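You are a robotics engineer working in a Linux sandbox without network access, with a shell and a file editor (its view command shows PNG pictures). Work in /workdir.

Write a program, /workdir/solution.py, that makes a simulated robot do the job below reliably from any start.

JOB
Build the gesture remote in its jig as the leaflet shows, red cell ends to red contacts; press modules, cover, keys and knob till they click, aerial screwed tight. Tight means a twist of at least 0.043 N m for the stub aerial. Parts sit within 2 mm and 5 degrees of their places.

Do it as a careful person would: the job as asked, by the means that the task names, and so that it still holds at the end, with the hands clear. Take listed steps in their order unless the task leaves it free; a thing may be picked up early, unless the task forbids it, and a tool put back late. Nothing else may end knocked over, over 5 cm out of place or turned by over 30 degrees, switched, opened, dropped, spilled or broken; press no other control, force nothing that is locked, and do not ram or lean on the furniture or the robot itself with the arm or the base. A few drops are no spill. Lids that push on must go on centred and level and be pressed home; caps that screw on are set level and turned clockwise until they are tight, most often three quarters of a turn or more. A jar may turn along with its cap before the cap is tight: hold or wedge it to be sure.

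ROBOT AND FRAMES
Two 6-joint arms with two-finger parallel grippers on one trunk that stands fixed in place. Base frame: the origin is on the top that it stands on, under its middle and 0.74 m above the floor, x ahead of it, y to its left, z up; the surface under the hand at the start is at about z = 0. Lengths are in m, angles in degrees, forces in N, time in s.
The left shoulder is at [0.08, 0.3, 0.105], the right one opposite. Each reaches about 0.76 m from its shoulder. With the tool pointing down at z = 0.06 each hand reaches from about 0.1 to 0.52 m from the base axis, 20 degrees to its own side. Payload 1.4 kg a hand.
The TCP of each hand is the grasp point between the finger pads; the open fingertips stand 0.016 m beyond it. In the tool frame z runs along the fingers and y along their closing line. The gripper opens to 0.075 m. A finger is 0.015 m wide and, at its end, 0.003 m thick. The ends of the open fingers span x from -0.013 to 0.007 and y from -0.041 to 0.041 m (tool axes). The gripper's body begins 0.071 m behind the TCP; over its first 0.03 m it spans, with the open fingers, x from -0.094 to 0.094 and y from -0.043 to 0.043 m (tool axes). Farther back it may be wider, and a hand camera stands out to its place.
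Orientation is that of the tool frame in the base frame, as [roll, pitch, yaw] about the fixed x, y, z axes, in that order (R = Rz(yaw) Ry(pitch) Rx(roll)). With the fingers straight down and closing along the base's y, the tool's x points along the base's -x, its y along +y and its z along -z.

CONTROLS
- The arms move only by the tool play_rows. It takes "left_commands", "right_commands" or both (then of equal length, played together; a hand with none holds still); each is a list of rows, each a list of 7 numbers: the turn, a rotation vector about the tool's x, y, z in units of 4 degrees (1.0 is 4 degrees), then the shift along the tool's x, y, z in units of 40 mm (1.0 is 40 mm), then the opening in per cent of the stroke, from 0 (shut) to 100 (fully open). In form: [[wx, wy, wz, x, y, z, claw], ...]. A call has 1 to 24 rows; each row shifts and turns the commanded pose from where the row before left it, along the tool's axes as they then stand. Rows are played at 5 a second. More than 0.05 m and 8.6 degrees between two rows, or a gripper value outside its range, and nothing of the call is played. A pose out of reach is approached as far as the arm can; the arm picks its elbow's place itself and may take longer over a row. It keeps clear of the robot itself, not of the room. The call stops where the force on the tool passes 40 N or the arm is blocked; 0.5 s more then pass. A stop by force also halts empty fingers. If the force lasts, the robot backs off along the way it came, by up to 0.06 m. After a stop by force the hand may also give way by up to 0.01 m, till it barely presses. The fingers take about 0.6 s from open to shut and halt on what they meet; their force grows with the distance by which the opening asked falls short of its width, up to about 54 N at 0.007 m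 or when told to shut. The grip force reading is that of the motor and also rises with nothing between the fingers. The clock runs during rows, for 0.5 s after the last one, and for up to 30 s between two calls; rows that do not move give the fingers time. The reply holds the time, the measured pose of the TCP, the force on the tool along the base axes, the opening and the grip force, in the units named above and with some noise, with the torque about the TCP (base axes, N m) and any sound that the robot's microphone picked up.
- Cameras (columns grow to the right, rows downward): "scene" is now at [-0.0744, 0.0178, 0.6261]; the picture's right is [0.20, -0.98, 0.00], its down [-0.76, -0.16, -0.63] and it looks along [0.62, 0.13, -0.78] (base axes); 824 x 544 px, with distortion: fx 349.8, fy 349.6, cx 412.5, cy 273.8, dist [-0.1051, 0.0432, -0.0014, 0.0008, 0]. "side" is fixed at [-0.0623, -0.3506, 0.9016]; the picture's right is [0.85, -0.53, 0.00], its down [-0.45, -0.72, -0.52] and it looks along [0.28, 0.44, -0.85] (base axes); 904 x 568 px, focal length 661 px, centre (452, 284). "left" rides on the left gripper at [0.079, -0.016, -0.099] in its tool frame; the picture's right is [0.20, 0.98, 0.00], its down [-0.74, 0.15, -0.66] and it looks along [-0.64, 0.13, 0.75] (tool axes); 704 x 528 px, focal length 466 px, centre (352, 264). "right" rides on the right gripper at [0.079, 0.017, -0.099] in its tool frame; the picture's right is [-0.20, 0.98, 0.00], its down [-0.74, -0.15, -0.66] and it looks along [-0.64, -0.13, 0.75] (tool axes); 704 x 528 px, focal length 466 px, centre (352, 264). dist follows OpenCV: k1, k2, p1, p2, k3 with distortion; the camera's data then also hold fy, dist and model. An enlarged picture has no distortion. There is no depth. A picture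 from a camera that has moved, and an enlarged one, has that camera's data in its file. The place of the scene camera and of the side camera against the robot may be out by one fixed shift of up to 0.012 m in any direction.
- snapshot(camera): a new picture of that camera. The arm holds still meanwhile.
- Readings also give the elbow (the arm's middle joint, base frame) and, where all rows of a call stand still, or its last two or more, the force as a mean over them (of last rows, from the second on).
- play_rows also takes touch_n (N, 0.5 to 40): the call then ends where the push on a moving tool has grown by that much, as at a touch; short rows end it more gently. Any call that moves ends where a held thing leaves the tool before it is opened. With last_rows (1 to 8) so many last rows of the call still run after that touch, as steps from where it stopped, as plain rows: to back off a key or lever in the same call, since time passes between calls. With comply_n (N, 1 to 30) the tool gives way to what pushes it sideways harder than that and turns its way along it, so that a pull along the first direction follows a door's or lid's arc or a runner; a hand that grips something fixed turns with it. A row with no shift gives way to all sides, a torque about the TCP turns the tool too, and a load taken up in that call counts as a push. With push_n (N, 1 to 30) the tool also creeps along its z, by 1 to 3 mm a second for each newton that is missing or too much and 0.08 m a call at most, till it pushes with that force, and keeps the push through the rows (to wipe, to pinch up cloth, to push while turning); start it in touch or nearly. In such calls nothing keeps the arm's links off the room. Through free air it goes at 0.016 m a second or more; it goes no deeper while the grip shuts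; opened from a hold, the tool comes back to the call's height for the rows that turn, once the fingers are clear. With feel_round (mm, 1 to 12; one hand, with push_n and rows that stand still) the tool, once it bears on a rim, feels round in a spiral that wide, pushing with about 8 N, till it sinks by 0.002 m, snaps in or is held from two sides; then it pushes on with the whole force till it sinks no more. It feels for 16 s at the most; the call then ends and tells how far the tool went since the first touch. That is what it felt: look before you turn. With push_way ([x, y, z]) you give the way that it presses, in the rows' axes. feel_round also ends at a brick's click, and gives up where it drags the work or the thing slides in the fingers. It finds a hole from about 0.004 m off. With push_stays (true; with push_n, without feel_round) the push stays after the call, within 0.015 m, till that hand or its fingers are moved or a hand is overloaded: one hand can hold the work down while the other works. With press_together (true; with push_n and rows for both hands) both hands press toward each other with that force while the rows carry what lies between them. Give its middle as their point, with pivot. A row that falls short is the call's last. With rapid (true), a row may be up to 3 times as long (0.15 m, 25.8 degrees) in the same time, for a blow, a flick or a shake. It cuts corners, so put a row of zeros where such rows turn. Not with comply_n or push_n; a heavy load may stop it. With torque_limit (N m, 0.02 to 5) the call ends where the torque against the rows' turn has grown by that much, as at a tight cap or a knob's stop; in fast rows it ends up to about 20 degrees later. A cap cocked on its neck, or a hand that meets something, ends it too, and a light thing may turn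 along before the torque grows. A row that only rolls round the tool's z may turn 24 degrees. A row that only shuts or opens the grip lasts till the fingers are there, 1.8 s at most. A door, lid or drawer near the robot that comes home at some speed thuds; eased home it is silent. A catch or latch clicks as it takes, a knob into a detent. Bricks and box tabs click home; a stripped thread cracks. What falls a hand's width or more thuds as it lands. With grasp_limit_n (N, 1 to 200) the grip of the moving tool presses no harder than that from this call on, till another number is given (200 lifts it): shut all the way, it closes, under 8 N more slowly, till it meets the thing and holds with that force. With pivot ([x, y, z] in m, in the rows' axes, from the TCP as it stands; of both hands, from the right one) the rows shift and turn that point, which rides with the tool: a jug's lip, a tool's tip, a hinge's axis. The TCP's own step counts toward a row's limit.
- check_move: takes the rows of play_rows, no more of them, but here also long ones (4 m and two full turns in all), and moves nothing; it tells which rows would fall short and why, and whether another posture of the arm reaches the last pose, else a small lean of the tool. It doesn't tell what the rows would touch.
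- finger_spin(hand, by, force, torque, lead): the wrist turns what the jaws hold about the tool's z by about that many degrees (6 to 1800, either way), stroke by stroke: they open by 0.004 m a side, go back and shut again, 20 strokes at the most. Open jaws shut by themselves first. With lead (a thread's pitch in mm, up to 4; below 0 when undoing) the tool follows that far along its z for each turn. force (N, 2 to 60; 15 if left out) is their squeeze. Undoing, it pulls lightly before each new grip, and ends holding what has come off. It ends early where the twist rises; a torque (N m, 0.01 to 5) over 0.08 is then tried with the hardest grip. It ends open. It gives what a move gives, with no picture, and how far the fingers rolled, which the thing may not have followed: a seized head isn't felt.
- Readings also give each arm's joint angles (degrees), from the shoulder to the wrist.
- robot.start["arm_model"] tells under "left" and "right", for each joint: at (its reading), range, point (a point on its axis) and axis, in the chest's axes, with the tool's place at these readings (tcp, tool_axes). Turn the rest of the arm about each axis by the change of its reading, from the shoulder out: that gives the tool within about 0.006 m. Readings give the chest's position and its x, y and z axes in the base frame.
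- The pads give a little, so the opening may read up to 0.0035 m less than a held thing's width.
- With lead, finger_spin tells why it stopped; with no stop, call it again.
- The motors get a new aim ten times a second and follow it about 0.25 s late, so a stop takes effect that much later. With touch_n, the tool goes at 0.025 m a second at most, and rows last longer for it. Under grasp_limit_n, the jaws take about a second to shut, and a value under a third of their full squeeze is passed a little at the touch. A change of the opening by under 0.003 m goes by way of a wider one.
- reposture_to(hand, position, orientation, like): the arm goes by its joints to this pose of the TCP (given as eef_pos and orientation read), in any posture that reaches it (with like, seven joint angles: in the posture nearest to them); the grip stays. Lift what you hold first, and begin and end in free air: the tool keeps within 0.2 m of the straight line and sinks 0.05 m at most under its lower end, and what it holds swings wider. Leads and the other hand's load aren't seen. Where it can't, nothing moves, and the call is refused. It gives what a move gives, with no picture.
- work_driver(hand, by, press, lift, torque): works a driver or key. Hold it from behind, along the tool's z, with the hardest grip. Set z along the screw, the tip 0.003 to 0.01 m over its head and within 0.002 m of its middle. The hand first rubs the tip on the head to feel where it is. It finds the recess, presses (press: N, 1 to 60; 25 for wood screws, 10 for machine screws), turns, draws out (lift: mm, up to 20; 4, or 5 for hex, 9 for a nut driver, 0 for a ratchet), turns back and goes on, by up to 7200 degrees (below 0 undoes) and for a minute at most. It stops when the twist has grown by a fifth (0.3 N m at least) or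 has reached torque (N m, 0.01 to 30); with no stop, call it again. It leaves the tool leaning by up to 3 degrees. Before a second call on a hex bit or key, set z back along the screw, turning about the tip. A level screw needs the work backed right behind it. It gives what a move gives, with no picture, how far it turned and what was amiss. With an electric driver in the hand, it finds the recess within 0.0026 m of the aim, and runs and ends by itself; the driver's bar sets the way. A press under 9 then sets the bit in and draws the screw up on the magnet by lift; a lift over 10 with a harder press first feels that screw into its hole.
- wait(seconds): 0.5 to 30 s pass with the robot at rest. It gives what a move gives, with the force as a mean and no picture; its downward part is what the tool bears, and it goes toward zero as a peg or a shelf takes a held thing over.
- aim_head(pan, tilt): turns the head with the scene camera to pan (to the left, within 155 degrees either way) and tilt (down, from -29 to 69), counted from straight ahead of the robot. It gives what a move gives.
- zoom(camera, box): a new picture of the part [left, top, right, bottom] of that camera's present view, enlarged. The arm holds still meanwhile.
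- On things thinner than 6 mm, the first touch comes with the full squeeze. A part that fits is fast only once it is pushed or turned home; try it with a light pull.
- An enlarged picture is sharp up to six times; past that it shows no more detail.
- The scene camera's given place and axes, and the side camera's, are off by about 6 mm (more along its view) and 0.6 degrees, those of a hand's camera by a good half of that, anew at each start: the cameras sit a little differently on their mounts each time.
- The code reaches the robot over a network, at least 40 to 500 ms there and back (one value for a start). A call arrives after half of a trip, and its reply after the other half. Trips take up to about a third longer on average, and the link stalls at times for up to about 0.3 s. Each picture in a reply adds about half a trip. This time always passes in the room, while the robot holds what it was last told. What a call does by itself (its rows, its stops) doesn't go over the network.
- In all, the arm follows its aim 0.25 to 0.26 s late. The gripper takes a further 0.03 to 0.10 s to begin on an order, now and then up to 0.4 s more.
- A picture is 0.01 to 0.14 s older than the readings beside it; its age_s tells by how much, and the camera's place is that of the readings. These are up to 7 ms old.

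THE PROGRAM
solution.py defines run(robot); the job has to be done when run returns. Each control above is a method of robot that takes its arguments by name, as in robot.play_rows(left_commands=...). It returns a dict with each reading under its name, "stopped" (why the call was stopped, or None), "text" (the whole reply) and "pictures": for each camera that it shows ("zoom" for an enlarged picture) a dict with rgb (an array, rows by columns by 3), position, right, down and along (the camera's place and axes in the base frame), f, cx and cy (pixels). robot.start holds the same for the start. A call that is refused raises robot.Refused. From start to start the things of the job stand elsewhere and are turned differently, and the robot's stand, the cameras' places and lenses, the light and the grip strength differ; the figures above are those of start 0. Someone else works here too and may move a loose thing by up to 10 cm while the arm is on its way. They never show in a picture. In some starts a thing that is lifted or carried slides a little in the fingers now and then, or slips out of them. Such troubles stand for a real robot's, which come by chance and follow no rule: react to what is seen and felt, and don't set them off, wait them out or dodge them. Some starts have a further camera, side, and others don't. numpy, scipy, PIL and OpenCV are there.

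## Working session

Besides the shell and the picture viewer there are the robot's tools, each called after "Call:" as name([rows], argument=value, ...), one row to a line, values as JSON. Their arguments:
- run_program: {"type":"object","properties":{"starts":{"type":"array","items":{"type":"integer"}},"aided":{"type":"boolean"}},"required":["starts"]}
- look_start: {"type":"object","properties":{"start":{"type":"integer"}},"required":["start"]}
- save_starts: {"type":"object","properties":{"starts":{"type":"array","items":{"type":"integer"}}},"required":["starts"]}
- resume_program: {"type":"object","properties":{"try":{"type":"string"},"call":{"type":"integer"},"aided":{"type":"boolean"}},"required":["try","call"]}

Start 0 reads:
time: 0.0
left_eef_pos: [0.3999, 0.2968, 0.1209]
left_orientation: [-179.6, 0.5, -179.5]
left_wrist_force: [-0.5, 0.1, 0.1]
left_torque: [0.02, -0.04, -0.01]
left_grip_width: 0.075
left_gripper_force: 0.1
left_joint angles: [0.2, 24.7, 0.0, 75.3, 79.6, 89.6, 0.7]
left_elbow: [0.1901, 0.299, 0.345]
right_eef_pos: [0.3989, -0.2971, 0.1308]
right_orientation: [179.6, 0.3, 179.6]
right_wrist_force: [0.0, -0.1, 0.1]
right_torque: [0.02, 0.01, 0.01]
right_grip_width: 0.075
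right_gripper_force: 0.1
right_joint angles: [0.2, 24.8, 0.0, 72.8, 82.0, 89.7, 0.6]
right_elbow: [0.191, -0.2991, 0.345]
chest position: [-0.0001, -0.0, 0.1053]
chest axes: [[1.0, 0.0, 0.0], [0.0, 1.0, 0.0], [0.0, 0.0, 1.0]]
head pan, tilt: [11.7, 50.9]
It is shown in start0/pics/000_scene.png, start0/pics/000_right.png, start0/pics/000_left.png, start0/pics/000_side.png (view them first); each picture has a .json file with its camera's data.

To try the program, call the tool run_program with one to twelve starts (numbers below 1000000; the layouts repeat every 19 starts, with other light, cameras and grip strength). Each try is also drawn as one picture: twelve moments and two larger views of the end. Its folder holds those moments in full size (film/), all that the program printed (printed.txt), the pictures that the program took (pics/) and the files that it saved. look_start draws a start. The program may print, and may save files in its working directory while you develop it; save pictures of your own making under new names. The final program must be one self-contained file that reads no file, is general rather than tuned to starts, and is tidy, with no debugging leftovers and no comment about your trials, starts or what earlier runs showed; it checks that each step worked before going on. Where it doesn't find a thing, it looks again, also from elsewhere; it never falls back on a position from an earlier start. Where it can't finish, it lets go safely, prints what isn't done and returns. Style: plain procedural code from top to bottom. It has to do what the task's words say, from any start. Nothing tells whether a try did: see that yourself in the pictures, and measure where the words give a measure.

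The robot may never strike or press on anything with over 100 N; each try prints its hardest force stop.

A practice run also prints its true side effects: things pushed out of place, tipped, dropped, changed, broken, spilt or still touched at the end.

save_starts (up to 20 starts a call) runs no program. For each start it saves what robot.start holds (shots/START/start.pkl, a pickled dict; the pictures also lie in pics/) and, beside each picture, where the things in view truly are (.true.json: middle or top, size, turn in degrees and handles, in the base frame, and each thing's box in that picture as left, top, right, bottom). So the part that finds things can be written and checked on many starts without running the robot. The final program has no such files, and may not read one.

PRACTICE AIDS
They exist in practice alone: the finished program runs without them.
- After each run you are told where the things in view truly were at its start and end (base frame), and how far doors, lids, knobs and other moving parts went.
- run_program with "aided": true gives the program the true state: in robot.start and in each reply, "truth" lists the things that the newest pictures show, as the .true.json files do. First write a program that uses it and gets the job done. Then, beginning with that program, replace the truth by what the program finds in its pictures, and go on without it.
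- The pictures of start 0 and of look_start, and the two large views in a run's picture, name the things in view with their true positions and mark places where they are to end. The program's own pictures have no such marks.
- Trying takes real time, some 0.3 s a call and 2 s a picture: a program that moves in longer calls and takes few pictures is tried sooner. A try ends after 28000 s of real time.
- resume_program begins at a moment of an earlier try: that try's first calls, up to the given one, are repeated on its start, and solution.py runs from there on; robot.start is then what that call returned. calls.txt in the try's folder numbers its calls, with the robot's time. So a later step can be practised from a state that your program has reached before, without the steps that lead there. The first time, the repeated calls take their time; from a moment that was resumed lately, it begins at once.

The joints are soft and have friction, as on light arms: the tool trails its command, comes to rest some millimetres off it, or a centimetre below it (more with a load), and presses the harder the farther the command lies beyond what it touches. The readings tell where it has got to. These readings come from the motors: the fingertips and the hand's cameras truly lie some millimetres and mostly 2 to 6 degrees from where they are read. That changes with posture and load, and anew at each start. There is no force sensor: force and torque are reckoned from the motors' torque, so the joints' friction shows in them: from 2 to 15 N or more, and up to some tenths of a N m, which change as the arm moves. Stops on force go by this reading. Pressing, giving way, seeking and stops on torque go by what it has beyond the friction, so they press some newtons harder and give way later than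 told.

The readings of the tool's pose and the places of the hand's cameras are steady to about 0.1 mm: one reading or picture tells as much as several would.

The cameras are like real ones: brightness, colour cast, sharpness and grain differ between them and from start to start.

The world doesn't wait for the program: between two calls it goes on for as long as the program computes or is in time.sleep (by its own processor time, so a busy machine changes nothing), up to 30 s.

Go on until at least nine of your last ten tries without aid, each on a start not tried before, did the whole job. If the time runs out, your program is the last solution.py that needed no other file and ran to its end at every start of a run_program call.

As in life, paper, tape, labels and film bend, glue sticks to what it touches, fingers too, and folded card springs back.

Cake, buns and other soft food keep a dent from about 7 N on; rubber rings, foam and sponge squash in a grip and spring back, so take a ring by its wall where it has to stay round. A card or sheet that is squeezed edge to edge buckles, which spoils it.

```bash
cd /workdir; ls -laR . | head -50; nproc; free -g; python3 -c "import numpy, scipy, cv2, PIL; print(numpy.__version__, scipy.__version__, cv2.__version__, PIL.__version__)"; python3 --version; pip list 2>/dev/null
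```

```text
.:
total 16
drwxr-xr-x  4 agent agent 4096 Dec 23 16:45 .
drwxr-xr-x 22 root  root  4096 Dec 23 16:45 ..
drwxr-xr-x  2 agent agent 4096 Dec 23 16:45 pics
drwxr-xr-x  3 agent agent 4096 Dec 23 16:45 start0

./pics:
total 8
drwxr-xr-x 2 agent agent 4096 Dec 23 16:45 .
drwxr-xr-x 4 agent agent 4096 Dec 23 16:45 ..

./start0:
total 12
drwxr-xr-x 3 agent agent 4096 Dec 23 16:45 .
drwxr-xr-x 4 agent agent 4096 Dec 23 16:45 ..
drwxr-xr-x 2 agent agent 4096 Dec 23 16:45 pics

./start0/pics:
total 2300
drwxr-xr-x 2 agent agent   4096 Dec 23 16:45 .
drwxr-xr-x 3 agent agent   4096 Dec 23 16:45 ..
-rw-r--r-- 1 agent agent    198 Jan  1  1970 000_left.json
-rw-r--r-- 1 agent agent 478224 Jan  1  1970 000_left.png
-rw-r--r-- 1 agent agent    200 Jan  1  1970 000_right.json
-rw-r--r-- 1 agent agent 520550 Jan  1  1970 000_right.png
-rw-r--r-- 1 agent agent    276 Jan  1  1970 000_scene.json
-rw-r--r-- 1 agent agent 600157 Jan  1  1970 000_scene.png
-rw-r--r-- 1 agent agent    198 Jan  1  1970 000_side.json
-rw-r--r-- 1 agent agent 721242 Jan  1  1970 000_side.png
2
               total        used        free      shared  buff/cache   available
Mem:               3           0           3           0           0           3
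Swap:              0           0           0
2.3.5 1.16.1 4.12.0 12.3.0
Python 3.13.15
```

View /workdir/start0/pics/000_scene.png

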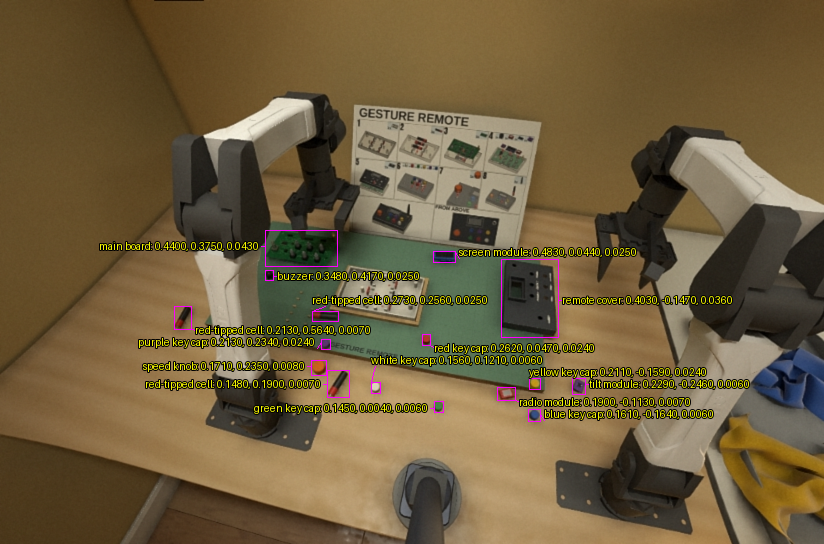

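View /workdir/start0/pics/000_side.png

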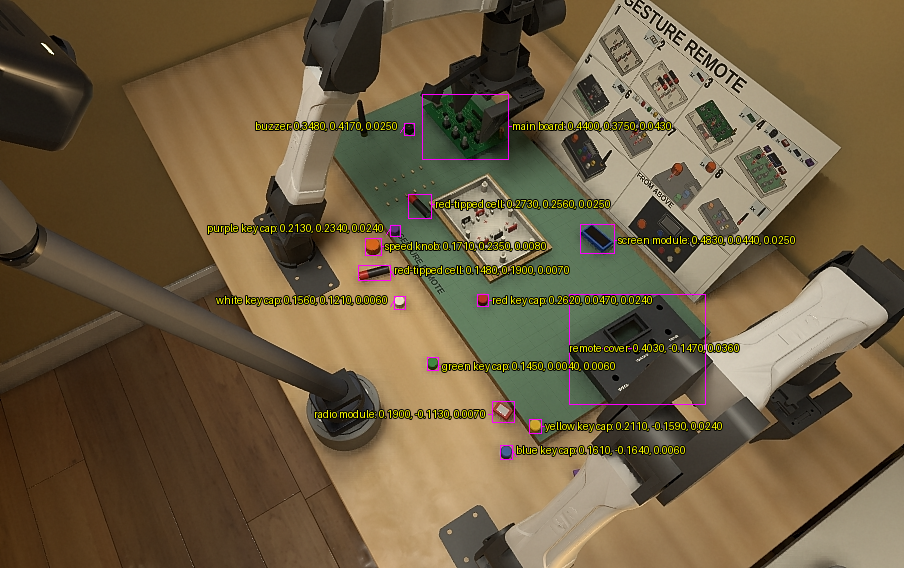

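View /workdir/start0/pics/000_left.png

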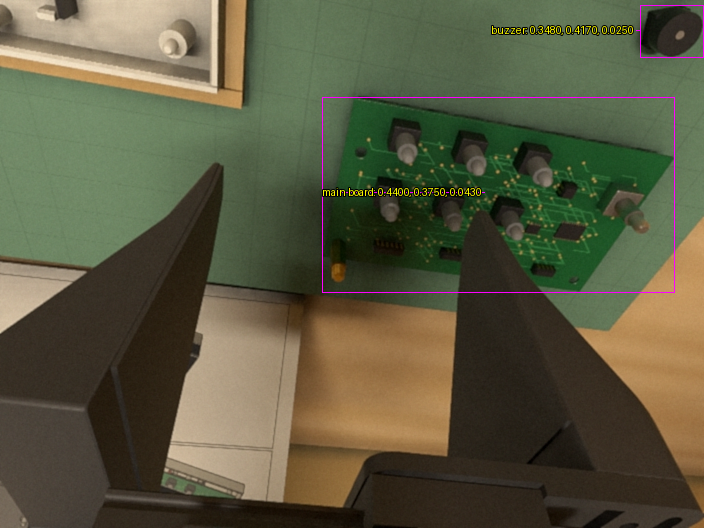

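View /workdir/start0/pics/000_right.png

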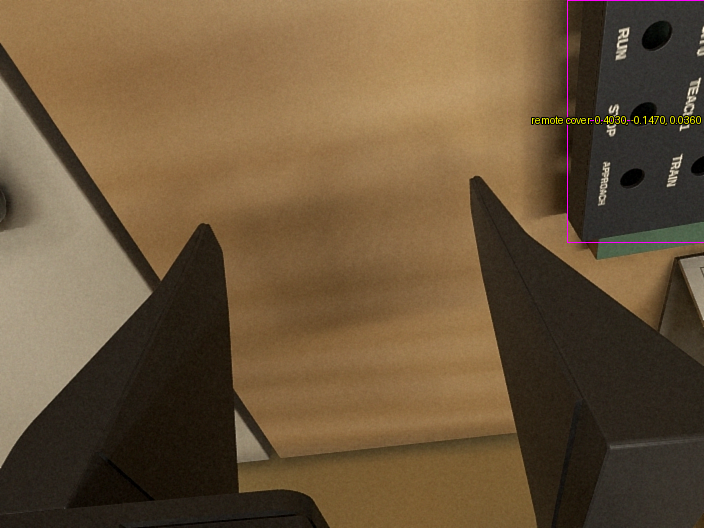

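Call:
save_starts(starts=[0,1,2,3,4,5,6,7,8,9,10,11,12,13,14,15,16,17,18])

```text
shots/0: start.pkl, pics/000_scene.true.json, pics/000_right.true.json, pics/000_left.true.json, pics/000_side.true.json
shots/1: start.pkl, pics/000_scene.true.json, pics/000_right.true.json, pics/000_left.true.json, pics/000_side.true.json
shots/2: start.pkl, pics/000_scene.true.json, pics/000_right.true.json, pics/000_left.true.json, pics/000_side.true.json
shots/3: start.pkl, pics/000_scene.true.json, pics/000_right.true.json, pics/000_left.true.json, pics/000_side.true.json
shots/4: start.pkl, pics/000_scene.true.json, pics/000_right.true.json, pics/000_left.true.json, pics/000_side.true.json
shots/5: start.pkl, pics/000_scene.true.json, pics/000_right.true.json, pics/000_left.true.json, pics/000_side.true.json
shots/6: start.pkl, pics/000_scene.true.json, pics/000_right.true.json, pics/000_left.true.json, pics/000_side.true.json
shots/7: start.pkl, pics/000_scene.true.json, pics/000_right.true.json, pics/000_left.true.json, pics/000_side.true.json
shots/8: start.pkl, pics/000_scene.true.json, pics/000_right.true.json, pics/000_left.true.json, pics/000_side.true.json
shots/9: start.pkl, pics/000_scene.true.json, pics/000_right.true.json, pics/000_left.true.json, pics/000_side.true.json
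shots/10: start.pkl, pics/000_scene.true.json, pics/000_right.true.json, pics/000_left.true.json, pics/000_side.true.json
shots/11: start.pkl, pics/000_scene.true.json, pics/000_right.true.json, pics/000_left.true.json, pics/000_side.true.json
shots/12: start.pkl, pics/000_scene.true.json, pics/000_right.true.json, pics/000_left.true.json, pics/000_side.true.json
shots/13: start.pkl, pics/000_scene.true.json, pics/000_right.true.json, pics/000_left.true.json, pics/000_side.true.json
shots/14: start.pkl, pics/000_scene.true.json, pics/000_right.true.json, pics/000_left.true.json, pics/000_side.true.json
shots/15: start.pkl, pics/000_scene.true.json, pics/000_right.true.json, pics/000_left.true.json, pics/000_side.true.json
shots/16: start.pkl, pics/000_scene.true.json, pics/000_right.true.json, pics/000_left.true.json, pics/000_side.true.json
shots/17: start.pkl, pics/000_scene.true.json, pics/000_right.true.json, pics/000_left.true.json, pics/000_side.true.json
shots/18: start.pkl, pics/000_scene.true.json, pics/000_right.true.json, pics/000_left.true.json, pics/000_side.true.json
```

```bash
cd /workdir; cat start0/pics/*.json; ls -R shots | head -40
```

```text
{"position": [0.3202, 0.2807, 0.2197], "right": [-0.2114, 0.9774, -0.0063], "down": [0.7327, 0.1628, 0.6608], "along": [0.6469, 0.135, -0.7505], "f": 465.5, "cx": 352.0, "cy": 264.0, "age_s": 0.114}{"position": [0.3198, -0.2805, 0.2292], "right": [0.2094, 0.9778, 0.0088], "down": [0.7349, -0.1633, 0.6582], "along": [0.6449, -0.1313, -0.7528], "f": 465.5, "cx": 352.0, "cy": 264.0, "age_s": 0.124}{"position": [-0.0744, 0.0178, 0.6261], "right": [0.2036, -0.9791, 0.0], "down": [-0.7598, -0.158, -0.6307], "along": [0.6175, 0.1284, -0.776], "f": 349.8, "cx": 412.5, "cy": 273.8, "fy": 349.6, "dist": [-0.1051, 0.0432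, -0.0014, 0.0008, 0], "model": "radial", "age_s": 0.114}{"position": [-0.0623, -0.3506, 0.9016], "right": [0.846, -0.5331, 0.0], "down": [-0.4538, -0.7202, -0.5248], "along": [0.2798, 0.444, -0.8512], "f": 660.6, "cx": 452.0, "cy": 284.0, "age_s": 0.134}shots:
0
1
10
11
12
13
14
15
16
17
18
2
3
4
5
6
7
8
9

shots/0:
pics
start.pkl

shots/0/pics:
000_left.json
000_left.png
000_left.true.json
000_right.json
000_right.png
000_right.true.json
000_scene.json
000_scene.png
000_scene.true.json
000_side.json
000_side.png
000_side.true.json

shots/1:
```

```bash
cd /workdir; cat shots/0/pics/000_scene.true.json; echo; cat shots/0/pics/000_side.true.json | head -c 1500; echo; python3 -c "
import pickle
d=pickle.load(open('shots/0/start.pkl','rb'))
for k,v in d.items():
    if k=='pictures':
        for c,p in v.items(): print(c,{a:(b.shape if a=='rgb' else b) for a,b in p.items()})
    else: print(k,repr(v))
"; ls shots/*/pics | grep -c side.png
```

```text
{"time_s": 0.0, "things": [{"name": "red-tipped cell", "centre": [0.148, 0.19, 0.007], "size": [0.05, 0.014, 0.014], "yaw": 166.0, "tilt": 0, "foot_top_z": [0.0, 0.014], "box": [327, 370, 349, 397]}, {"name": "red-tipped cell", "centre": [0.273, 0.256, 0.025], "size": [0.05, 0.014, 0.014], "yaw": 97.0, "tilt": 0, "foot_top_z": [0.018, 0.032], "box": [312, 311, 338, 321]}, {"name": "red-tipped cell", "centre": [0.213, 0.564, 0.007], "size": [0.05, 0.014, 0.014], "yaw": -173.0, "tilt": 104, "foot_top_z": [-0.001, 0.016], "box": [174, 306, 191, 329]}, {"name": "main board", "centre": [0.44, 0.375, 0.043], "size": [0.152, 0.088, 0.03], "yaw": -90.0, "tilt": 0, "foot_top_z": [0.028, 0.058], "box": [265, 230, 337, 266]}, {"name": "tilt module", "centre": [0.229, -0.246, 0.006], "size": [0.022, 0.018, 0.012], "yaw": -22.0, "tilt":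 0, "foot_top_z": [0.0, 0.012], "box": [572, 378, 585, 394]}, {"name": "screen module", "centre": [0.483, 0.044, 0.025], "size": [0.05, 0.028, 0.014], "yaw": 98.0, "tilt": 0, "foot_top_z": [0.018, 0.032], "box": [433, 251, 455, 262]}, {"name": "radio module", "centre": [0.19, -0.113, 0.007], "size": [0.026, 0.018, 0.013], "yaw": 111.0, "tilt": 0, "foot_top_z": [0.0, 0.013], "box": [497, 387, 515, 400]}, {"name": "buzzer", "centre": [0.348, 0.417, 0.025], "size": [0.016, 0.016, 0.014], "yaw": 110.0, "tilt": 0, "foot_top_z": [0.018, 0.033], "box": [265, 270, 273, 280]}, {"name": "remote cover", "centre": [0.403, -0.147, 0.036], "size": [0.168, 0.104, 0.036], "yaw": 0.0, "tilt": 0, "foot_top_z": [0.018, 0.054], "box": [501, 259, 558, 337]}, {"name": "blue key cap", "centre": [0.161, -0.164, 0.006], "size": [0.016, 0.016, 0.012], "yaw": -3.0, "tilt": 0, "foot_top_z": [0.0, 0.012], "box": [528, 409, 540, 421]}, {"name": "purple key cap", "centre": [0.213, 0.234, 0.024], "size": [0.016, 0.016, 0.012], "yaw": -155.0, "tilt": 0, "foot_top_z": [0.018, 0.03], "box": [321, 339, 330, 349]}, {"name": "yellow key cap", "centre": [0.211, -0.159, 0.024], "size": [0.016, 0.016, 0.012], "yaw": 48.0, "tilt": 0, "foot_top_z": [0.018, 0.03], "box": [529, 378, 540, 389]}, {"name": "green key cap", "centre": [0.145, 0.004, 0.006], "size": [0.016, 0.016, 0.012], "yaw": -137.0, "tilt": 0, "foot_top_z": [0.0, 0.012], "box": [434, 401, 443, 412]}, {"name": "red key cap", "centre": [0.262, 0.047, 0.024], "size": [0.016, 0.016, 0.012], "yaw": -23.0, "tilt": 0, "foot_top_z": [0.018, 0.03], "box": [422, 334, 430, 345]}, {"name": "white key cap", "centre": [0.156, 0.121, 0.006], "size": [0.016, 0.016, 0.012], "yaw": 164.0, "tilt": 0, "foot_top_z": [0.0, 0.012], "box": [371, 382, 380, 393]}, {"name": "speed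 knob", "centre": [0.171, 0.235, 0.008], "size": [0.024, 0.024, 0.016], "yaw": 62.0, "tilt": 0, "foot_top_z": [0.0, 0.017], "box": [311, 360, 326, 375]}]}
{"time_s": 0.0, "things": [{"name": "red-tipped cell", "centre": [0.148, 0.19, 0.007], "size": [0.05, 0.014, 0.014], "yaw": 166.0, "tilt": 0, "foot_top_z": [0.0, 0.014], "box": [358, 265, 390, 280]}, {"name": "red-tipped cell", "centre": [0.273, 0.256, 0.025], "size": [0.05, 0.014, 0.014], "yaw": 97.0, "tilt": 0, "foot_top_z": [0.018, 0.032], "box": [408, 194, 431, 218]}, {"name": "red-tipped cell", "centre": [0.213, 0.564, 0.007], "size": [0.05, 0.014, 0.014], "yaw": -173.0, "tilt": 104, "foot_top_z": [-0.001, 0.016]}, {"name": "main board", "centre": [0.44, 0.375, 0.043], "size": [0.152, 0.088, 0.03], "yaw": -90.0, "tilt": 0, "foot_top_z": [0.028, 0.058], "box": [422, 94, 508, 159]}, {"name": "tilt module", "centre": [0.229, -0.246, 0.006], "size": [0.022, 0.018, 0.012], "yaw": -22.0, "tilt": 0, "foot_top_z": [0.0, 0.012]}, {"name": "screen module", "centre": [0.483, 0.044, 0.025], "size": [0.05, 0.028, 0.014], "yaw": 98.0, "tilt": 0, "foot_top_z": [0.018, 0.032], "box": [580, 224, 614, 253]}, {"name": "radio module", "centre": [0.19, -0.113, 0.007], "size": [0.026, 0.018, 0.013], "yaw": 111.0, "tilt": 0, "foot_top_z": [0.0, 0.013], "box": [492, 401, 514, 422]}, {"name": "buzzer", "centre": [0.348, 0.417, 0.025], "size": [0.016, 0.016, 0.014], "yaw": 110.0, "tilt": 0, "foot_top_z": [0.018, 0.033], "box": [404, 123, 414, 135]}, {"name": "remote cover", "centre": [0.403, -0.147, 0.036], "size": [0.168, 0.104, 0.036], "yaw": 0.0, "tilt": 0, "foot_top_z": [0.018, 0.054], "box":
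stopped None
text 'time: 0.0\nleft_eef_pos: [0.3999, 0.2968, 0.1209]\nleft_orientation: [-179.6, 0.5, -179.5]\nleft_wrist_force: [-0.5, 0.1, 0.1]\nleft_torque: [0.02, -0.04, -0.01]\nleft_grip_width: 0.075\nleft_gripper_force: 0.1\nleft_joint angles: [0.2, 24.7, 0.0, 75.3, 79.6, 89.6, 0.7]\nleft_elbow: [0.1901, 0.299, 0.345]\nright_eef_pos: [0.3989, -0.2971, 0.1308]\nright_orientation: [179.6, 0.3, 179.6]\nright_wrist_force: [0.0, -0.1, 0.1]\nright_torque: [0.02, 0.01, 0.01]\nright_grip_width: 0.075\nright_gripper_force: 0.1\nright_joint angles: [0.2, 24.8, 0.0, 72.8, 82.0, 89.7, 0.6]\nright_elbow: [0.191, -0.2991, 0.345]\nchest position: [-0.0001, -0.0, 0.1053]\nchest axes: [[1.0, 0.0, 0.0], [0.0, 1.0, 0.0], [0.0, 0.0, 1.0]]\nhead pan, tilt: [11.7, 50.9]'
time 0.0
left_eef_pos [0.3999, 0.2968, 0.1209]
left_orientation [-179.6, 0.5, -179.5]
left_wrist_force [-0.5, 0.1, 0.1]
left_torque [0.02, -0.04, -0.01]
left_grip_width 0.075
left_gripper_force 0.1
left_joint angles [0.2, 24.7, 0.0, 75.3, 79.6, 89.6, 0.7]
left_elbow [0.1901, 0.299, 0.345]
right_eef_pos [0.3989, -0.2971, 0.1308]
right_orientation [179.6, 0.3, 179.6]
right_wrist_force [0.0, -0.1, 0.1]
right_torque [0.02, 0.01, 0.01]
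right_grip_width 0.075
right_gripper_force 0.1
right_joint angles [0.2, 24.8, 0.0, 72.8, 82.0, 89.7, 0.6]
right_elbow [0.191, -0.2991, 0.345]
chest position [-0.0001, -0.0, 0.1053]
chest axes [[1.0, 0.0, 0.0], [0.0, 1.0, 0.0], [0.0, 0.0, 1.0]]
head pan, tilt [11.7, 50.9]
scene {'position': array([-0.0744,  0.0178,  0.6261]), 'right': array([ 0.2036, -0.9791,  0.    ]), 'down': array([-0.7598, -0.158 , -0.6307]), 'along': array([ 0.6175,  0.1284, -0.776 ]), 'f': 349.8, 'cx': 412.5, 'cy': 273.8, 'fy': 349.6, 'dist': array([-0.1051,  0.0432, -0.0014,  0.0008,  0.    ]), 'model': 'radial', 'age_s': 0.114, 'rgb': (544, 824, 3)}
right {'position': array([ 0.3198, -0.2805,  0.2292]), 'right': array([0.2094, 0.9778, 0.0088]), 'down': array([ 0.7349, -0.1633,  0.6582]), 'along': array([ 0.6449, -0.1313, -0.7528]), 'f': 465.5, 'cx': 352.0, 'cy': 264.0, 'age_s': 0.124, 'rgb': (528, 704, 3)}
left {'position': array([0.3202, 0.2807, 0.2197]), 'right': array([-0.2114,  0.9774, -0.0063]), 'down': array([0.7327, 0.1628, 0.6608]), 'along': array([ 0.6469,  0.135 , -0.7505]), 'f': 465.5, 'cx': 352.0, 'cy': 264.0, 'age_s': 0.114, 'rgb': (528, 704, 3)}
side {'position': array([-0.0623, -0.3506,  0.9016]), 'right': array([ 0.846 , -0.5331,  0.    ]), 'down': array([-0.4538, -0.7202, -0.5248]), 'along': array([ 0.2798,  0.444 , -0.8512]), 'f': 660.6, 'cx': 452.0, 'cy': 284.0, 'age_s': 0.134, 'rgb': (568, 904, 3)}
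arm_model {'left': {'at': [0.24, 24.66, 0.0, 75.3, 79.58, 89.59, 0.72], 'range': [[-148.0, 173.0], [-88.0, 118.0], [0.0, 0.0], [2.0, 175.0], [-88.0, 88.0], [2.0, 178.0], [-118.0, 118.0]], 'point': [[0.06, 0.3, -0.0409], [0.08, 0.2999, 0.0], [0.08, 0.2999, 0.0], [0.1902, 0.2994, 0.24], [0.4418, 0.2984, 0.2567], [0.4819, 0.2982, 0.183], [0.4427, 0.2981, 0.1474]], 'axis': [[0.0, 0.0, -1.0], [0.0042, 1.0, 0.0], [0.0, 0.0, 0.0], [0.0042, 1.0, 0.0], [0.0042, 1.0, 0.0], [1.0, -0.0042, 0.008], [-0.008, 0.0072, 0.9999]], 'slides': [False, False, False, False, False, False, False], 'tcp': [0.3998, 0.2968, 0.016], 'tool_axes': [[-0.9999, -0.0084, -0.008], [-0.0084, 0.9999, -0.0072], [0.008, -0.0072, -0.9999]]}, 'right': {'at': [0.24, 24.84, 0.0, 72.84, 82.01, 89.65, 0.64], 'range': [[-148.0, 173.0], [-88.0, 118.0], [0.0, 0.0], [2.0, 175.0], [-88.0, 88.0], [2.0, 178.0], [-118.0, 118.0]], 'point': [[0.06, -0.3, -0.0409], [0.08, -0.2999, 0.0], [0.08, -0.2999, 0.0], [0.1909, -0.2994, 0.2396], [0.4417, -0.2984, 0.2663], [0.4816, -0.2982, 0.1926], [0.4423, -0.2982, 0.157]], 'axis': [[0.0, 0.0, 1.0], [-0.0042, 1.0, 0.0], [0.0, 0.0, 0.0], [-0.0042, 1.0, 0.0], [-0.0042, 1.0, 0.0], [-1.0, -0.0042, -0.0054], [0.0053, 0.0061, -1.0]], 'slides': [False, False, False, False, False, False, False], 'tcp': [0.399, -0.2971, 0.0258], 'tool_axes': [[-1.0, 0.0069, -0.0053], [0.0069, 1.0, 0.0062], [0.0053, 0.0061, -1.0]]}}
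19
```

```bash
cd /workdir; python3 -c "
import json,glob,pickle
for s in range(19):
    th={}
    for c in ['scene','side','left','right']:
        try: d=json.load(open(f'shots/{s}/pics/000_{c}.true.json'))
        except: print('no',c); continue
        for t in d['things']:
            th[(t['name'],tuple(t['centre']))]=t
        if set(d)-{'time_s','things'}: print(set(d))
    d=pickle.load(open(f'shots/{s}/start.pkl','rb'))
    print('== start',s, d['head pan, tilt'], d['left_eef_pos'], d['right_eef_pos'], d['chest position'], {c:(p['rgb'].shape,round(p['f'])) for c,p in d['pictures'].items()})
    for k,t in sorted(th.items()):
        print('   ',t['name'],t['centre'],t['size'],t['yaw'],t['tilt'],{a:b for a,b in t.items() if a not in('name','centre','size','yaw','tilt','foot_top_z','box')} or '')
" > /tmp/all.txt; head -130 /tmp/all.txt; grep == /tmp/all.txt
```

```text
== start 0 [11.7, 50.9] [0.3999, 0.2968, 0.1209] [0.3989, -0.2971, 0.1308] [-0.0001, -0.0, 0.1053] {'scene': ((544, 824, 3), 350), 'right': ((528, 704, 3), 466), 'left': ((528, 704, 3), 466), 'side': ((568, 904, 3), 661)}
    blue key cap [0.161, -0.164, 0.006] [0.016, 0.016, 0.012] -3.0 0 
    buzzer [0.348, 0.417, 0.025] [0.016, 0.016, 0.014] 110.0 0 
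    green key cap [0.145, 0.004, 0.006] [0.016, 0.016, 0.012] -137.0 0 
    main board [0.44, 0.375, 0.043] [0.152, 0.088, 0.03] -90.0 0 
    purple key cap [0.213, 0.234, 0.024] [0.016, 0.016, 0.012] -155.0 0 
    radio module [0.19, -0.113, 0.007] [0.026, 0.018, 0.013] 111.0 0 
    red key cap [0.262, 0.047, 0.024] [0.016, 0.016, 0.012] -23.0 0 
    red-tipped cell [0.148, 0.19, 0.007] [0.05, 0.014, 0.014] 166.0 0 
    red-tipped cell [0.213, 0.564, 0.007] [0.05, 0.014, 0.014] -173.0 104 
    red-tipped cell [0.273, 0.256, 0.025] [0.05, 0.014, 0.014] 97.0 0 
    remote cover [0.403, -0.147, 0.036] [0.168, 0.104, 0.036] 0.0 0 
    screen module [0.483, 0.044, 0.025] [0.05, 0.028, 0.014] 98.0 0 
    speed knob [0.171, 0.235, 0.008] [0.024, 0.024, 0.016] 62.0 0 
    tilt module [0.229, -0.246, 0.006] [0.022, 0.018, 0.012] -22.0 0 
    white key cap [0.156, 0.121, 0.006] [0.016, 0.016, 0.012] 164.0 0 
    yellow key cap [0.211, -0.159, 0.024] [0.016, 0.016, 0.012] 48.0 0 
== start 1 [9.1, 52.5] [0.3994, 0.2963, 0.1309] [0.3993, -0.297, 0.1304] [0.0001, -0.0001, 0.105] {'scene': ((544, 824, 3), 402), 'right': ((528, 704, 3), 466), 'left': ((528, 704, 3), 466), 'side': ((568, 904, 3), 750)}
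    blue key cap [0.175, -0.184, 0.006] [0.016, 0.016, 0.012] -20.0 0 
    buzzer [0.229, 0.323, 0.025] [0.016, 0.016, 0.014] -4.0 0 
    green key cap [0.311, -0.126, 0.024] [0.016, 0.016, 0.012] -85.0 0 
    main board [0.44, 0.275, 0.043] [0.152, 0.088, 0.03] -90.0 0 
    purple key cap [0.345, -0.11, 0.024] [0.016, 0.016, 0.012] 95.0 0 
    radio module [0.479, 0.004, 0.025] [0.026, 0.018, 0.013] -172.0 0 
    red key cap [0.215, -0.314, 0.006] [0.016, 0.016, 0.012] 6.0 0 
    red-tipped cell [0.154, -0.087, 0.007] [0.05, 0.014, 0.014] -113.0 0 
    red-tipped cell [0.26, 0.418, 0.017] [0.05, 0.014, 0.014] 109.0 45 
    red-tipped cell [0.318, 0.38, 0.025] [0.05, 0.014, 0.014] 87.0 0 
    remote cover [0.44, -0.155, 0.036] [0.168, 0.104, 0.036] -90.0 0 
    screen module [0.349, -0.213, 0.025] [0.05, 0.028, 0.014] 124.0 0 
    speed knob [0.338, 0.222, 0.026] [0.024, 0.024, 0.016] -70.0 0 
    tilt module [0.383, -0.279, 0.024] [0.022, 0.018, 0.012] 122.0 0 
    white key cap [0.163, -0.261, 0.006] [0.016, 0.016, 0.012] 83.0 0 
    yellow key cap [0.174, -0.083, 0.008] [0.016, 0.016, 0.012] 174.0 90 
== start 2 [-3.8, 59.8] [0.3995, 0.2969, 0.1192] [0.3996, -0.2972, 0.1307] [-0.0002, 0.0, 0.105] {'scene': ((544, 824, 3), 362), 'right': ((528, 704, 3), 466), 'left': ((528, 704, 3), 466), 'side': ((568, 904, 3), 780)}
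    blue key cap [0.496, -0.037, 0.024] [0.016, 0.016, 0.012] 69.0 0 
    buzzer [0.452, 0.126, 0.025] [0.016, 0.016, 0.014] 87.0 0 
    green key cap [0.234, -0.186, 0.024] [0.016, 0.016, 0.012] -158.0 0 
    main board [0.44, 0.225, 0.043] [0.152, 0.088, 0.03] -90.0 0 
    purple key cap [0.345, -0.377, 0.006] [0.016, 0.016, 0.012] -144.0 0 
    radio module [0.273, -0.365, 0.007] [0.026, 0.018, 0.013] 86.0 180 
    red key cap [0.358, -0.182, 0.024] [0.016, 0.016, 0.012] 149.0 0 
    red-tipped cell [0.145, -0.095, 0.007] [0.05, 0.014, 0.014] -40.0 162 
    red-tipped cell [0.221, 0.062, 0.025] [0.05, 0.014, 0.014] -23.0 0 
    red-tipped cell [0.268, 0.392, 0.007] [0.05, 0.014, 0.014] 56.0 0 
    remote cover [0.458, -0.241, 0.036] [0.168, 0.104, 0.036] 98.0 0 
    screen module [0.334, -0.279, 0.025] [0.05, 0.028, 0.014] -19.0 0 
    speed knob [0.347, 0.372, 0.008] [0.024, 0.024, 0.016] 171.0 0 
    tilt module [0.444, 0.067, 0.024] [0.022, 0.018, 0.012] 38.0 0 
    white key cap [0.159, -0.143, 0.006] [0.016, 0.016, 0.012] 19.0 0 
    yellow key cap [0.374, -0.099, 0.024] [0.016, 0.016, 0.012] 125.0 0 
== start 3 [4.0, 60.8] [0.3996, 0.2968, 0.1334] [0.3997, -0.297, 0.1306] [0.0, -0.0, 0.1052] {'scene': ((544, 824, 3), 440), 'right': ((528, 704, 3), 466), 'left': ((528, 704, 3), 466), 'side': ((568, 904, 3), 721)}
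    blue key cap [0.188, -0.038, 0.024] [0.016, 0.016, 0.012] 0.0 0 
    buzzer [0.226, 0.43, 0.008] [0.016, 0.016, 0.014] 28.0 90 
    green key cap [0.138, -0.087, 0.008] [0.016, 0.016, 0.012] -66.0 90 
    main board [0.39, 0.275, 0.043] [0.152, 0.088, 0.03] -90.0 0 
    purple key cap [0.386, 0.05, 0.024] [0.016, 0.016, 0.012] 79.0 0 
    radio module [0.136, -0.13, 0.009] [0.026, 0.018, 0.013] -53.0 103 
    red key cap [0.193, -0.313, 0.006] [0.016, 0.016, 0.012] 171.0 0 
    red-tipped cell [0.101, 0.109, 0.007] [0.05, 0.014, 0.014] -17.0 0 
    red-tipped cell [0.146, 0.047, 0.021] [0.05, 0.014, 0.014] 8.0 36 
    red-tipped cell [0.17, 0.137, 0.025] [0.05, 0.014, 0.014] -160.0 0 
    remote cover [0.358, -0.22, 0.036] [0.168, 0.104, 0.036] 86.0 0 
    screen module [0.205, 0.05, 0.025] [0.05, 0.028, 0.014] -89.0 0 
    speed knob [0.188, 0.382, 0.026] [0.024, 0.024, 0.016] -47.0 0 
    tilt module [0.4, -0.03, 0.024] [0.022, 0.018, 0.012] -174.0 0 
    white key cap [0.09, -0.094, 0.006] [0.016, 0.016, 0.012] 35.0 0 
    yellow key cap [0.155, -0.303, 0.006] [0.016, 0.016, 0.012] 137.0 0 
== start 4 [-4.7, 52.3] [0.3996, 0.2966, 0.1322] [0.3993, -0.2966, 0.1305] [0.0002, 0.0001, 0.105] {'scene': ((544, 824, 3), 365), 'right': ((528, 704, 3), 466), 'left': ((528, 704, 3), 466), 'side': ((568, 904, 3), 586)}
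    blue key cap [0.247, -0.101, 0.024] [0.016, 0.016, 0.012] 139.0 0 
    buzzer [0.218, 0.222, 0.025] [0.016, 0.016, 0.014] -163.0 0 
    green key cap [0.345, -0.393, 0.006] [0.016, 0.016, 0.012] 41.0 0 
    main board [0.44, 0.175, 0.043] [0.152, 0.088, 0.03] -90.0 0 
    purple key cap [0.175, -0.193, 0.006] [0.016, 0.016, 0.012] -34.0 0 
    radio module [0.16, 0.058, 0.007] [0.026, 0.018, 0.013] -26.0 0 
    red key cap [0.483, -0.164, 0.024] [0.016, 0.016, 0.012] -39.0 0 
    red-tipped cell [0.153, 0.23, 0.007] [0.05, 0.014, 0.014] -31.0 99 
    red-tipped cell [0.155, 0.211, 0.007] [0.05, 0.014, 0.014] 146.0 128 
    red-tipped cell [0.168, 0.166, 0.007] [0.05, 0.014, 0.014] -53.0 0 
    remote cover [0.347, -0.23, 0.036] [0.168, 0.104, 0.036] 13.0 0 
    screen module [0.25, -0.398, 0.012] [0.05, 0.028, 0.014] -46.0 18 
    speed knob [0.192, -0.085, 0.008] [0.024, 0.024, 0.016] -54.0 0 
    tilt module [0.185, -0.418, 0.006] [0.022, 0.018, 0.012] 28.0 0 
    white key cap [0.255, -0.067, 0.024] [0.016, 0.016, 0.012] 36.0 0 
    yellow key cap [0.188, -0.269, 0.006] [0.016, 0.016, 0.012] -61.0 0 
== start 5 [-8.6, 58.5] [0.3992, 0.2963, 0.1302] [0.3996, -0.2971, 0.1306] [-0.0001, 0.0001, 0.1051] {'scene': ((544, 824, 3), 348), 'right': ((528, 704, 3), 466), 'left': ((528, 704, 3), 466), 'side': ((568, 904, 3), 604)}
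    blue key cap [0.159, -0.214, 0.006] [0.016, 0.016, 0.012] 12.0 0 
    buzzer [0.346, -0.052, 0.025] [0.016, 0.016, 0.014] 31.0 0 
    green key cap [0.187, 0.045, 0.006] [0.016, 0.016, 0.012] 100.0 0 
    main board [0.315, 0.216, 0.037] [0.152, 0.088, 0.03] 172.0 0 
    purple key cap [0.172, -0.037, 0.006] [0.016, 0.016, 0.012] 47.0 0 
    radio module [0.331, -0.134, 0.025] [0.026, 0.018, 0.013] 40.0 0 
    red key cap [0.188, -0.17, 0.006] [0.016, 0.016, 0.012] -149.0 0 
    red-tipped cell [0.157, 0.222, 0.007] [0.05, 0.014, 0.014] 69.0 0 
    red-tipped cell [0.394, 0.38, 0.025] [0.05, 0.014, 0.014] 10.0 0 
    red-tipped cell [0.437, 0.15, 0.025] [0.05, 0.014, 0.014] 110.0 0 
    remote cover [0.44, -0.155, 0.036] [0.168, 0.104, 0.036] -90.0 0 
    screen module [0.293, -0.304, 0.007] [0.05, 0.028, 0.014] -17.0 0 
    speed knob [0.262, 0.04, 0.026] [0.024, 0.024, 0.016] -169.0 0 
    tilt module [0.51, 0.068, 0.024] [0.022, 0.018, 0.012] 129.0 0 
    white key cap [0.36, -0.315, 0.006] [0.016, 0.016, 0.012] -23.0 0 
    yellow key cap [0.254, 0.076, 0.024] [0.016, 0.016, 0.012] -13.0 0 
== start 6 [15.3, 66.2] [0.3991, 0.2968, 0.1328] [0.3996, -0.2965, 0.1308] [-0.0001, -0.0001, 0.1051] {'scene': ((544, 824, 3), 355), 'right': ((528, 704, 3), 466), 'left': ((528, 704, 3), 466), 'side': ((568, 904, 3), 780)}
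    blue key cap [0.26, -0.328, 0.006] [0.016, 0.016, 0.012] 28.0 0 
    buzzer [0.4, 0.389, 0.025] [0.016, 0.016, 0.014] 42.0 0 
    green key cap [0.3, -0.113, 0.024] [0.016, 0.016, 0.012] -60.0 0 
    main board [0.44, 0.275, 0.043] [0.152, 0.088, 0.03] -90.0 0 
    purple key cap [0.464, -0.132, 0.024] [0.016, 0.016, 0.012] -91.0 0 
    radio module [0.168, -0.128, 0.007] [0.026, 0.018, 0.013] 38.0 180 
    red key cap [0.264, -0.024, 0.024] [0.016, 0.016, 0.012] 37.0 0 
    red-tipped cell [0.205, 0.135, 0.025] [0.05, 0.014, 0.014] -74.0 0 
    red-tipped cell [0.222, 0.035, 0.025] [0.05, 0.014, 0.014] 50.0 0 
    red-tipped cell [0.286, 0.299, 0.025] [0.05, 0.014, 0.014] -168.0 0 
    remote cover [0.377, -0.23, 0.036] [0.168, 0.104, 0.036] 87.0 0 
    screen module [0.159, -0.272, 0.007] [0.05, 0.028, 0.014] -17.0 0 
    speed knob [0.171, 0.227, 0.008] [0.024, 0.024, 0.016] -57.0 0 
    tilt module [0.157, -0.038, 0.006] [0.022, 0.018, 0.012] -164.0 0 
    white key cap [0.452, -0.081, 0.024] [0.016, 0.016, 0.012] 89.0 0 
    yellow key cap [0.473, -0.033, 0.024] [0.016, 0.016, 0.012] -101.0 0 
== start 7 [1.5, 58.9] [0.3998, 0.2965, 0.1304] [0.3998, -0.2967, 0.1306] [-0.0002, -0.0001, 0.1049] {'scene': ((544, 824, 3), 371), 'right': ((528, 704, 3), 466), 'left': ((528, 704, 3), 466), 'side': ((568, 904, 3), 780)}
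    blue key cap [0.357, -0.286, 0.008] [0.016, 0.016, 0.012] -180.0 90 
    buzzer [0.246, 0.108, 0.025] [0.016, 0.016, 0.014] 175.0 0 
    green key cap [0.393, -0.275, 0.024] [0.016, 0.016, 0.012] 171.0 0 
    main board [0.44, 0.275, 0.043] [0.152, 0.088, 0.03] -90.0 0 
    purple key cap [0.143, -0.135, 0.006] [0.016, 0.016, 0.012] -87.0 0 
    radio module [0.268, -0.226, 0.025] [0.026, 0.018, 0.013] -2.0 0 
    red key cap [0.19, -0.224, 0.006] [0.016, 0.016, 0.012] -96.0 0 
    red-tipped cell [0.142, -0.095, 0.007] [0.05, 0.014, 0.014] 157.0 0 
    red-tipped cell [0.146, 0.222, 0.007] [0.05, 0.014, 0.014] 165.0 0 
    red-tipped cell [0.337, 0.341, 0.025] [0.05, 0.014, 0.014] 59.0 0 
== start 0 [11.7, 50.9] [0.3999, 0.2968, 0.1209] [0.3989, -0.2971, 0.1308] [-0.0001, -0.0, 0.1053] {'scene': ((544, 824, 3), 350), 'right': ((528, 704, 3), 466), 'left': ((528, 704, 3), 466), 'side': ((568, 904, 3), 661)}
== start 1 [9.1, 52.5] [0.3994, 0.2963, 0.1309] [0.3993, -0.297, 0.1304] [0.0001, -0.0001, 0.105] {'scene': ((544, 824, 3), 402), 'right': ((528, 704, 3), 466), 'left': ((528, 704, 3), 466), 'side': ((568, 904, 3), 750)}
== start 2 [-3.8, 59.8] [0.3995, 0.2969, 0.1192] [0.3996, -0.2972, 0.1307] [-0.0002, 0.0, 0.105] {'scene': ((544, 824, 3), 362), 'right': ((528, 704, 3), 466), 'left': ((528, 704, 3), 466), 'side': ((568, 904, 3), 780)}
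== start 3 [4.0, 60.8] [0.3996, 0.2968, 0.1334] [0.3997, -0.297, 0.1306] [0.0, -0.0, 0.1052] {'scene': ((544, 824, 3), 440), 'right': ((528, 704, 3), 466), 'left': ((528, 704, 3), 466), 'side': ((568, 904, 3), 721)}
== start 4 [-4.7, 52.3] [0.3996, 0.2966, 0.1322] [0.3993, -0.2966, 0.1305] [0.0002, 0.0001, 0.105] {'scene': ((544, 824, 3), 365), 'right': ((528, 704, 3), 466), 'left': ((528, 704, 3), 466), 'side': ((568, 904, 3), 586)}
== start 5 [-8.6, 58.5] [0.3992, 0.2963, 0.1302] [0.3996, -0.2971, 0.1306] [-0.0001, 0.0001, 0.1051] {'scene': ((544, 824, 3), 348), 'right': ((528, 704, 3), 466), 'left': ((528, 704, 3), 466), 'side': ((568, 904, 3), 604)}
== start 6 [15.3, 66.2] [0.3991, 0.2968, 0.1328] [0.3996, -0.2965, 0.1308] [-0.0001, -0.0001, 0.1051] {'scene': ((544, 824, 3), 355), 'right': ((528, 704, 3), 466), 'left': ((528, 704, 3), 466), 'side': ((568, 904, 3), 780)}
== start 7 [1.5, 58.9] [0.3998, 0.2965, 0.1304] [0.3998, -0.2967, 0.1306] [-0.0002, -0.0001, 0.1049] {'scene': ((544, 824, 3), 371), 'right': ((528, 704, 3), 466), 'left': ((528, 704, 3), 466), 'side': ((568, 904, 3), 780)}
== start 8 [-0.5, 55.8] [0.3996, 0.2959, 0.1305] [0.3998, -0.2968, 0.1307] [-0.0, 0.0002, 0.1049] {'scene': ((544, 824, 3), 399), 'right': ((528, 704, 3), 466), 'left': ((528, 704, 3), 466), 'side': ((568, 904, 3), 780)}
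== start 9 [-13.1, 63.2] [0.3997, 0.2966, 0.1136] [0.3991, -0.2968, 0.1308] [0.0002, 0.0002, 0.1049] {'scene': ((544, 824, 3), 384), 'right': ((528, 704, 3), 466), 'left': ((528, 704, 3), 466), 'side': ((568, 904, 3), 748)}
== start 10 [0.2, 54.5] [0.3996, 0.2965, 0.1208] [0.3998, -0.2974, 0.1307] [-0.0, 0.0001, 0.1052] {'scene': ((544, 824, 3), 408), 'right': ((528, 704, 3), 466), 'left': ((528, 704, 3), 466), 'side': ((568, 904, 3), 689)}
== start 11 [-24.3, 58.1] [0.3997, 0.2968, 0.1298] [0.3995, -0.2966, 0.1305] [-0.0002, 0.0, 0.1049] {'scene': ((544, 824, 3), 454), 'right': ((528, 704, 3), 466), 'left': ((528, 704, 3), 466), 'side': ((568, 904, 3), 563)}
== start 12 [-13.4, 63.1] [0.3997, 0.2963, 0.1258] [0.4002, -0.2971, 0.1306] [-0.0002, -0.0001, 0.1052] {'scene': ((544, 824, 3), 394), 'right': ((528, 704, 3), 466), 'left': ((528, 704, 3), 466), 'side': ((568, 904, 3), 707)}
== start 13 [-11.3, 59.4] [0.3995, 0.2962, 0.1208] [0.4, -0.2968, 0.1306] [-0.0001, -0.0001, 0.105] {'scene': ((544, 824, 3), 447), 'right': ((528, 704, 3), 466), 'left': ((528, 704, 3), 466), 'side': ((568, 904, 3), 754)}
== start 14 [-1.6, 51.8] [0.3999, 0.2966, 0.1302] [0.3993, -0.2966, 0.1307] [0.0, 0.0002, 0.105] {'scene': ((544, 824, 3), 347), 'right': ((528, 704, 3), 466), 'left': ((528, 704, 3), 466), 'side': ((568, 904, 3), 780)}
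== start 15 [7.0, 51.1] [0.3969, 0.2959, 0.1316] [0.3999, -0.2971, 0.1307] [0.0, -0.0001, 0.105] {'scene': ((544, 824, 3), 365), 'right': ((528, 704, 3), 466), 'left': ((528, 704, 3), 466), 'side': ((568, 904, 3), 780)}
== start 16 [-4.6, 60.8] [0.3993, 0.2964, 0.1341] [0.3996, -0.2965, 0.1303] [-0.0002, -0.0002, 0.1051] {'scene': ((544, 824, 3), 392), 'right': ((528, 704, 3), 466), 'left': ((528, 704, 3), 466), 'side': ((568, 904, 3), 750)}
== start 17 [-1.3, 52.5] [0.3997, 0.2967, 0.1303] [0.3993, -0.2974, 0.1303] [0.0, -0.0001, 0.105] {'scene': ((544, 824, 3), 368), 'right': ((528, 704, 3), 466), 'left': ((528, 704, 3), 466), 'side': ((568, 904, 3), 780)}
== start 18 [4.1, 60.9] [0.3995, 0.297, 0.1304] [0.3992, -0.2965, 0.1307] [0.0, -0.0, 0.105] {'scene': ((544, 824, 3), 396), 'right': ((528, 704, 3), 466), 'left': ((528, 704, 3), 466), 'side': ((568, 904, 3), 721)}
```

```bash
cd /workdir; python3 -c "
from PIL import Image
for g,rng in enumerate([range(0,6),range(6,12),range(12,19)]):
    ims=[Image.open(f'shots/{s}/pics/000_scene.png').convert('RGB').resize((824,544)) for s in rng]
    W=Image.new('RGB',(824*2,544*4 if g==2 else 544*3))
    for i,im in enumerate(ims): W.paste(im,((i%2)*824,(i//2)*544))
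    W.save(f'/tmp/m{g}.png')
"
```

```text
(no output)
```

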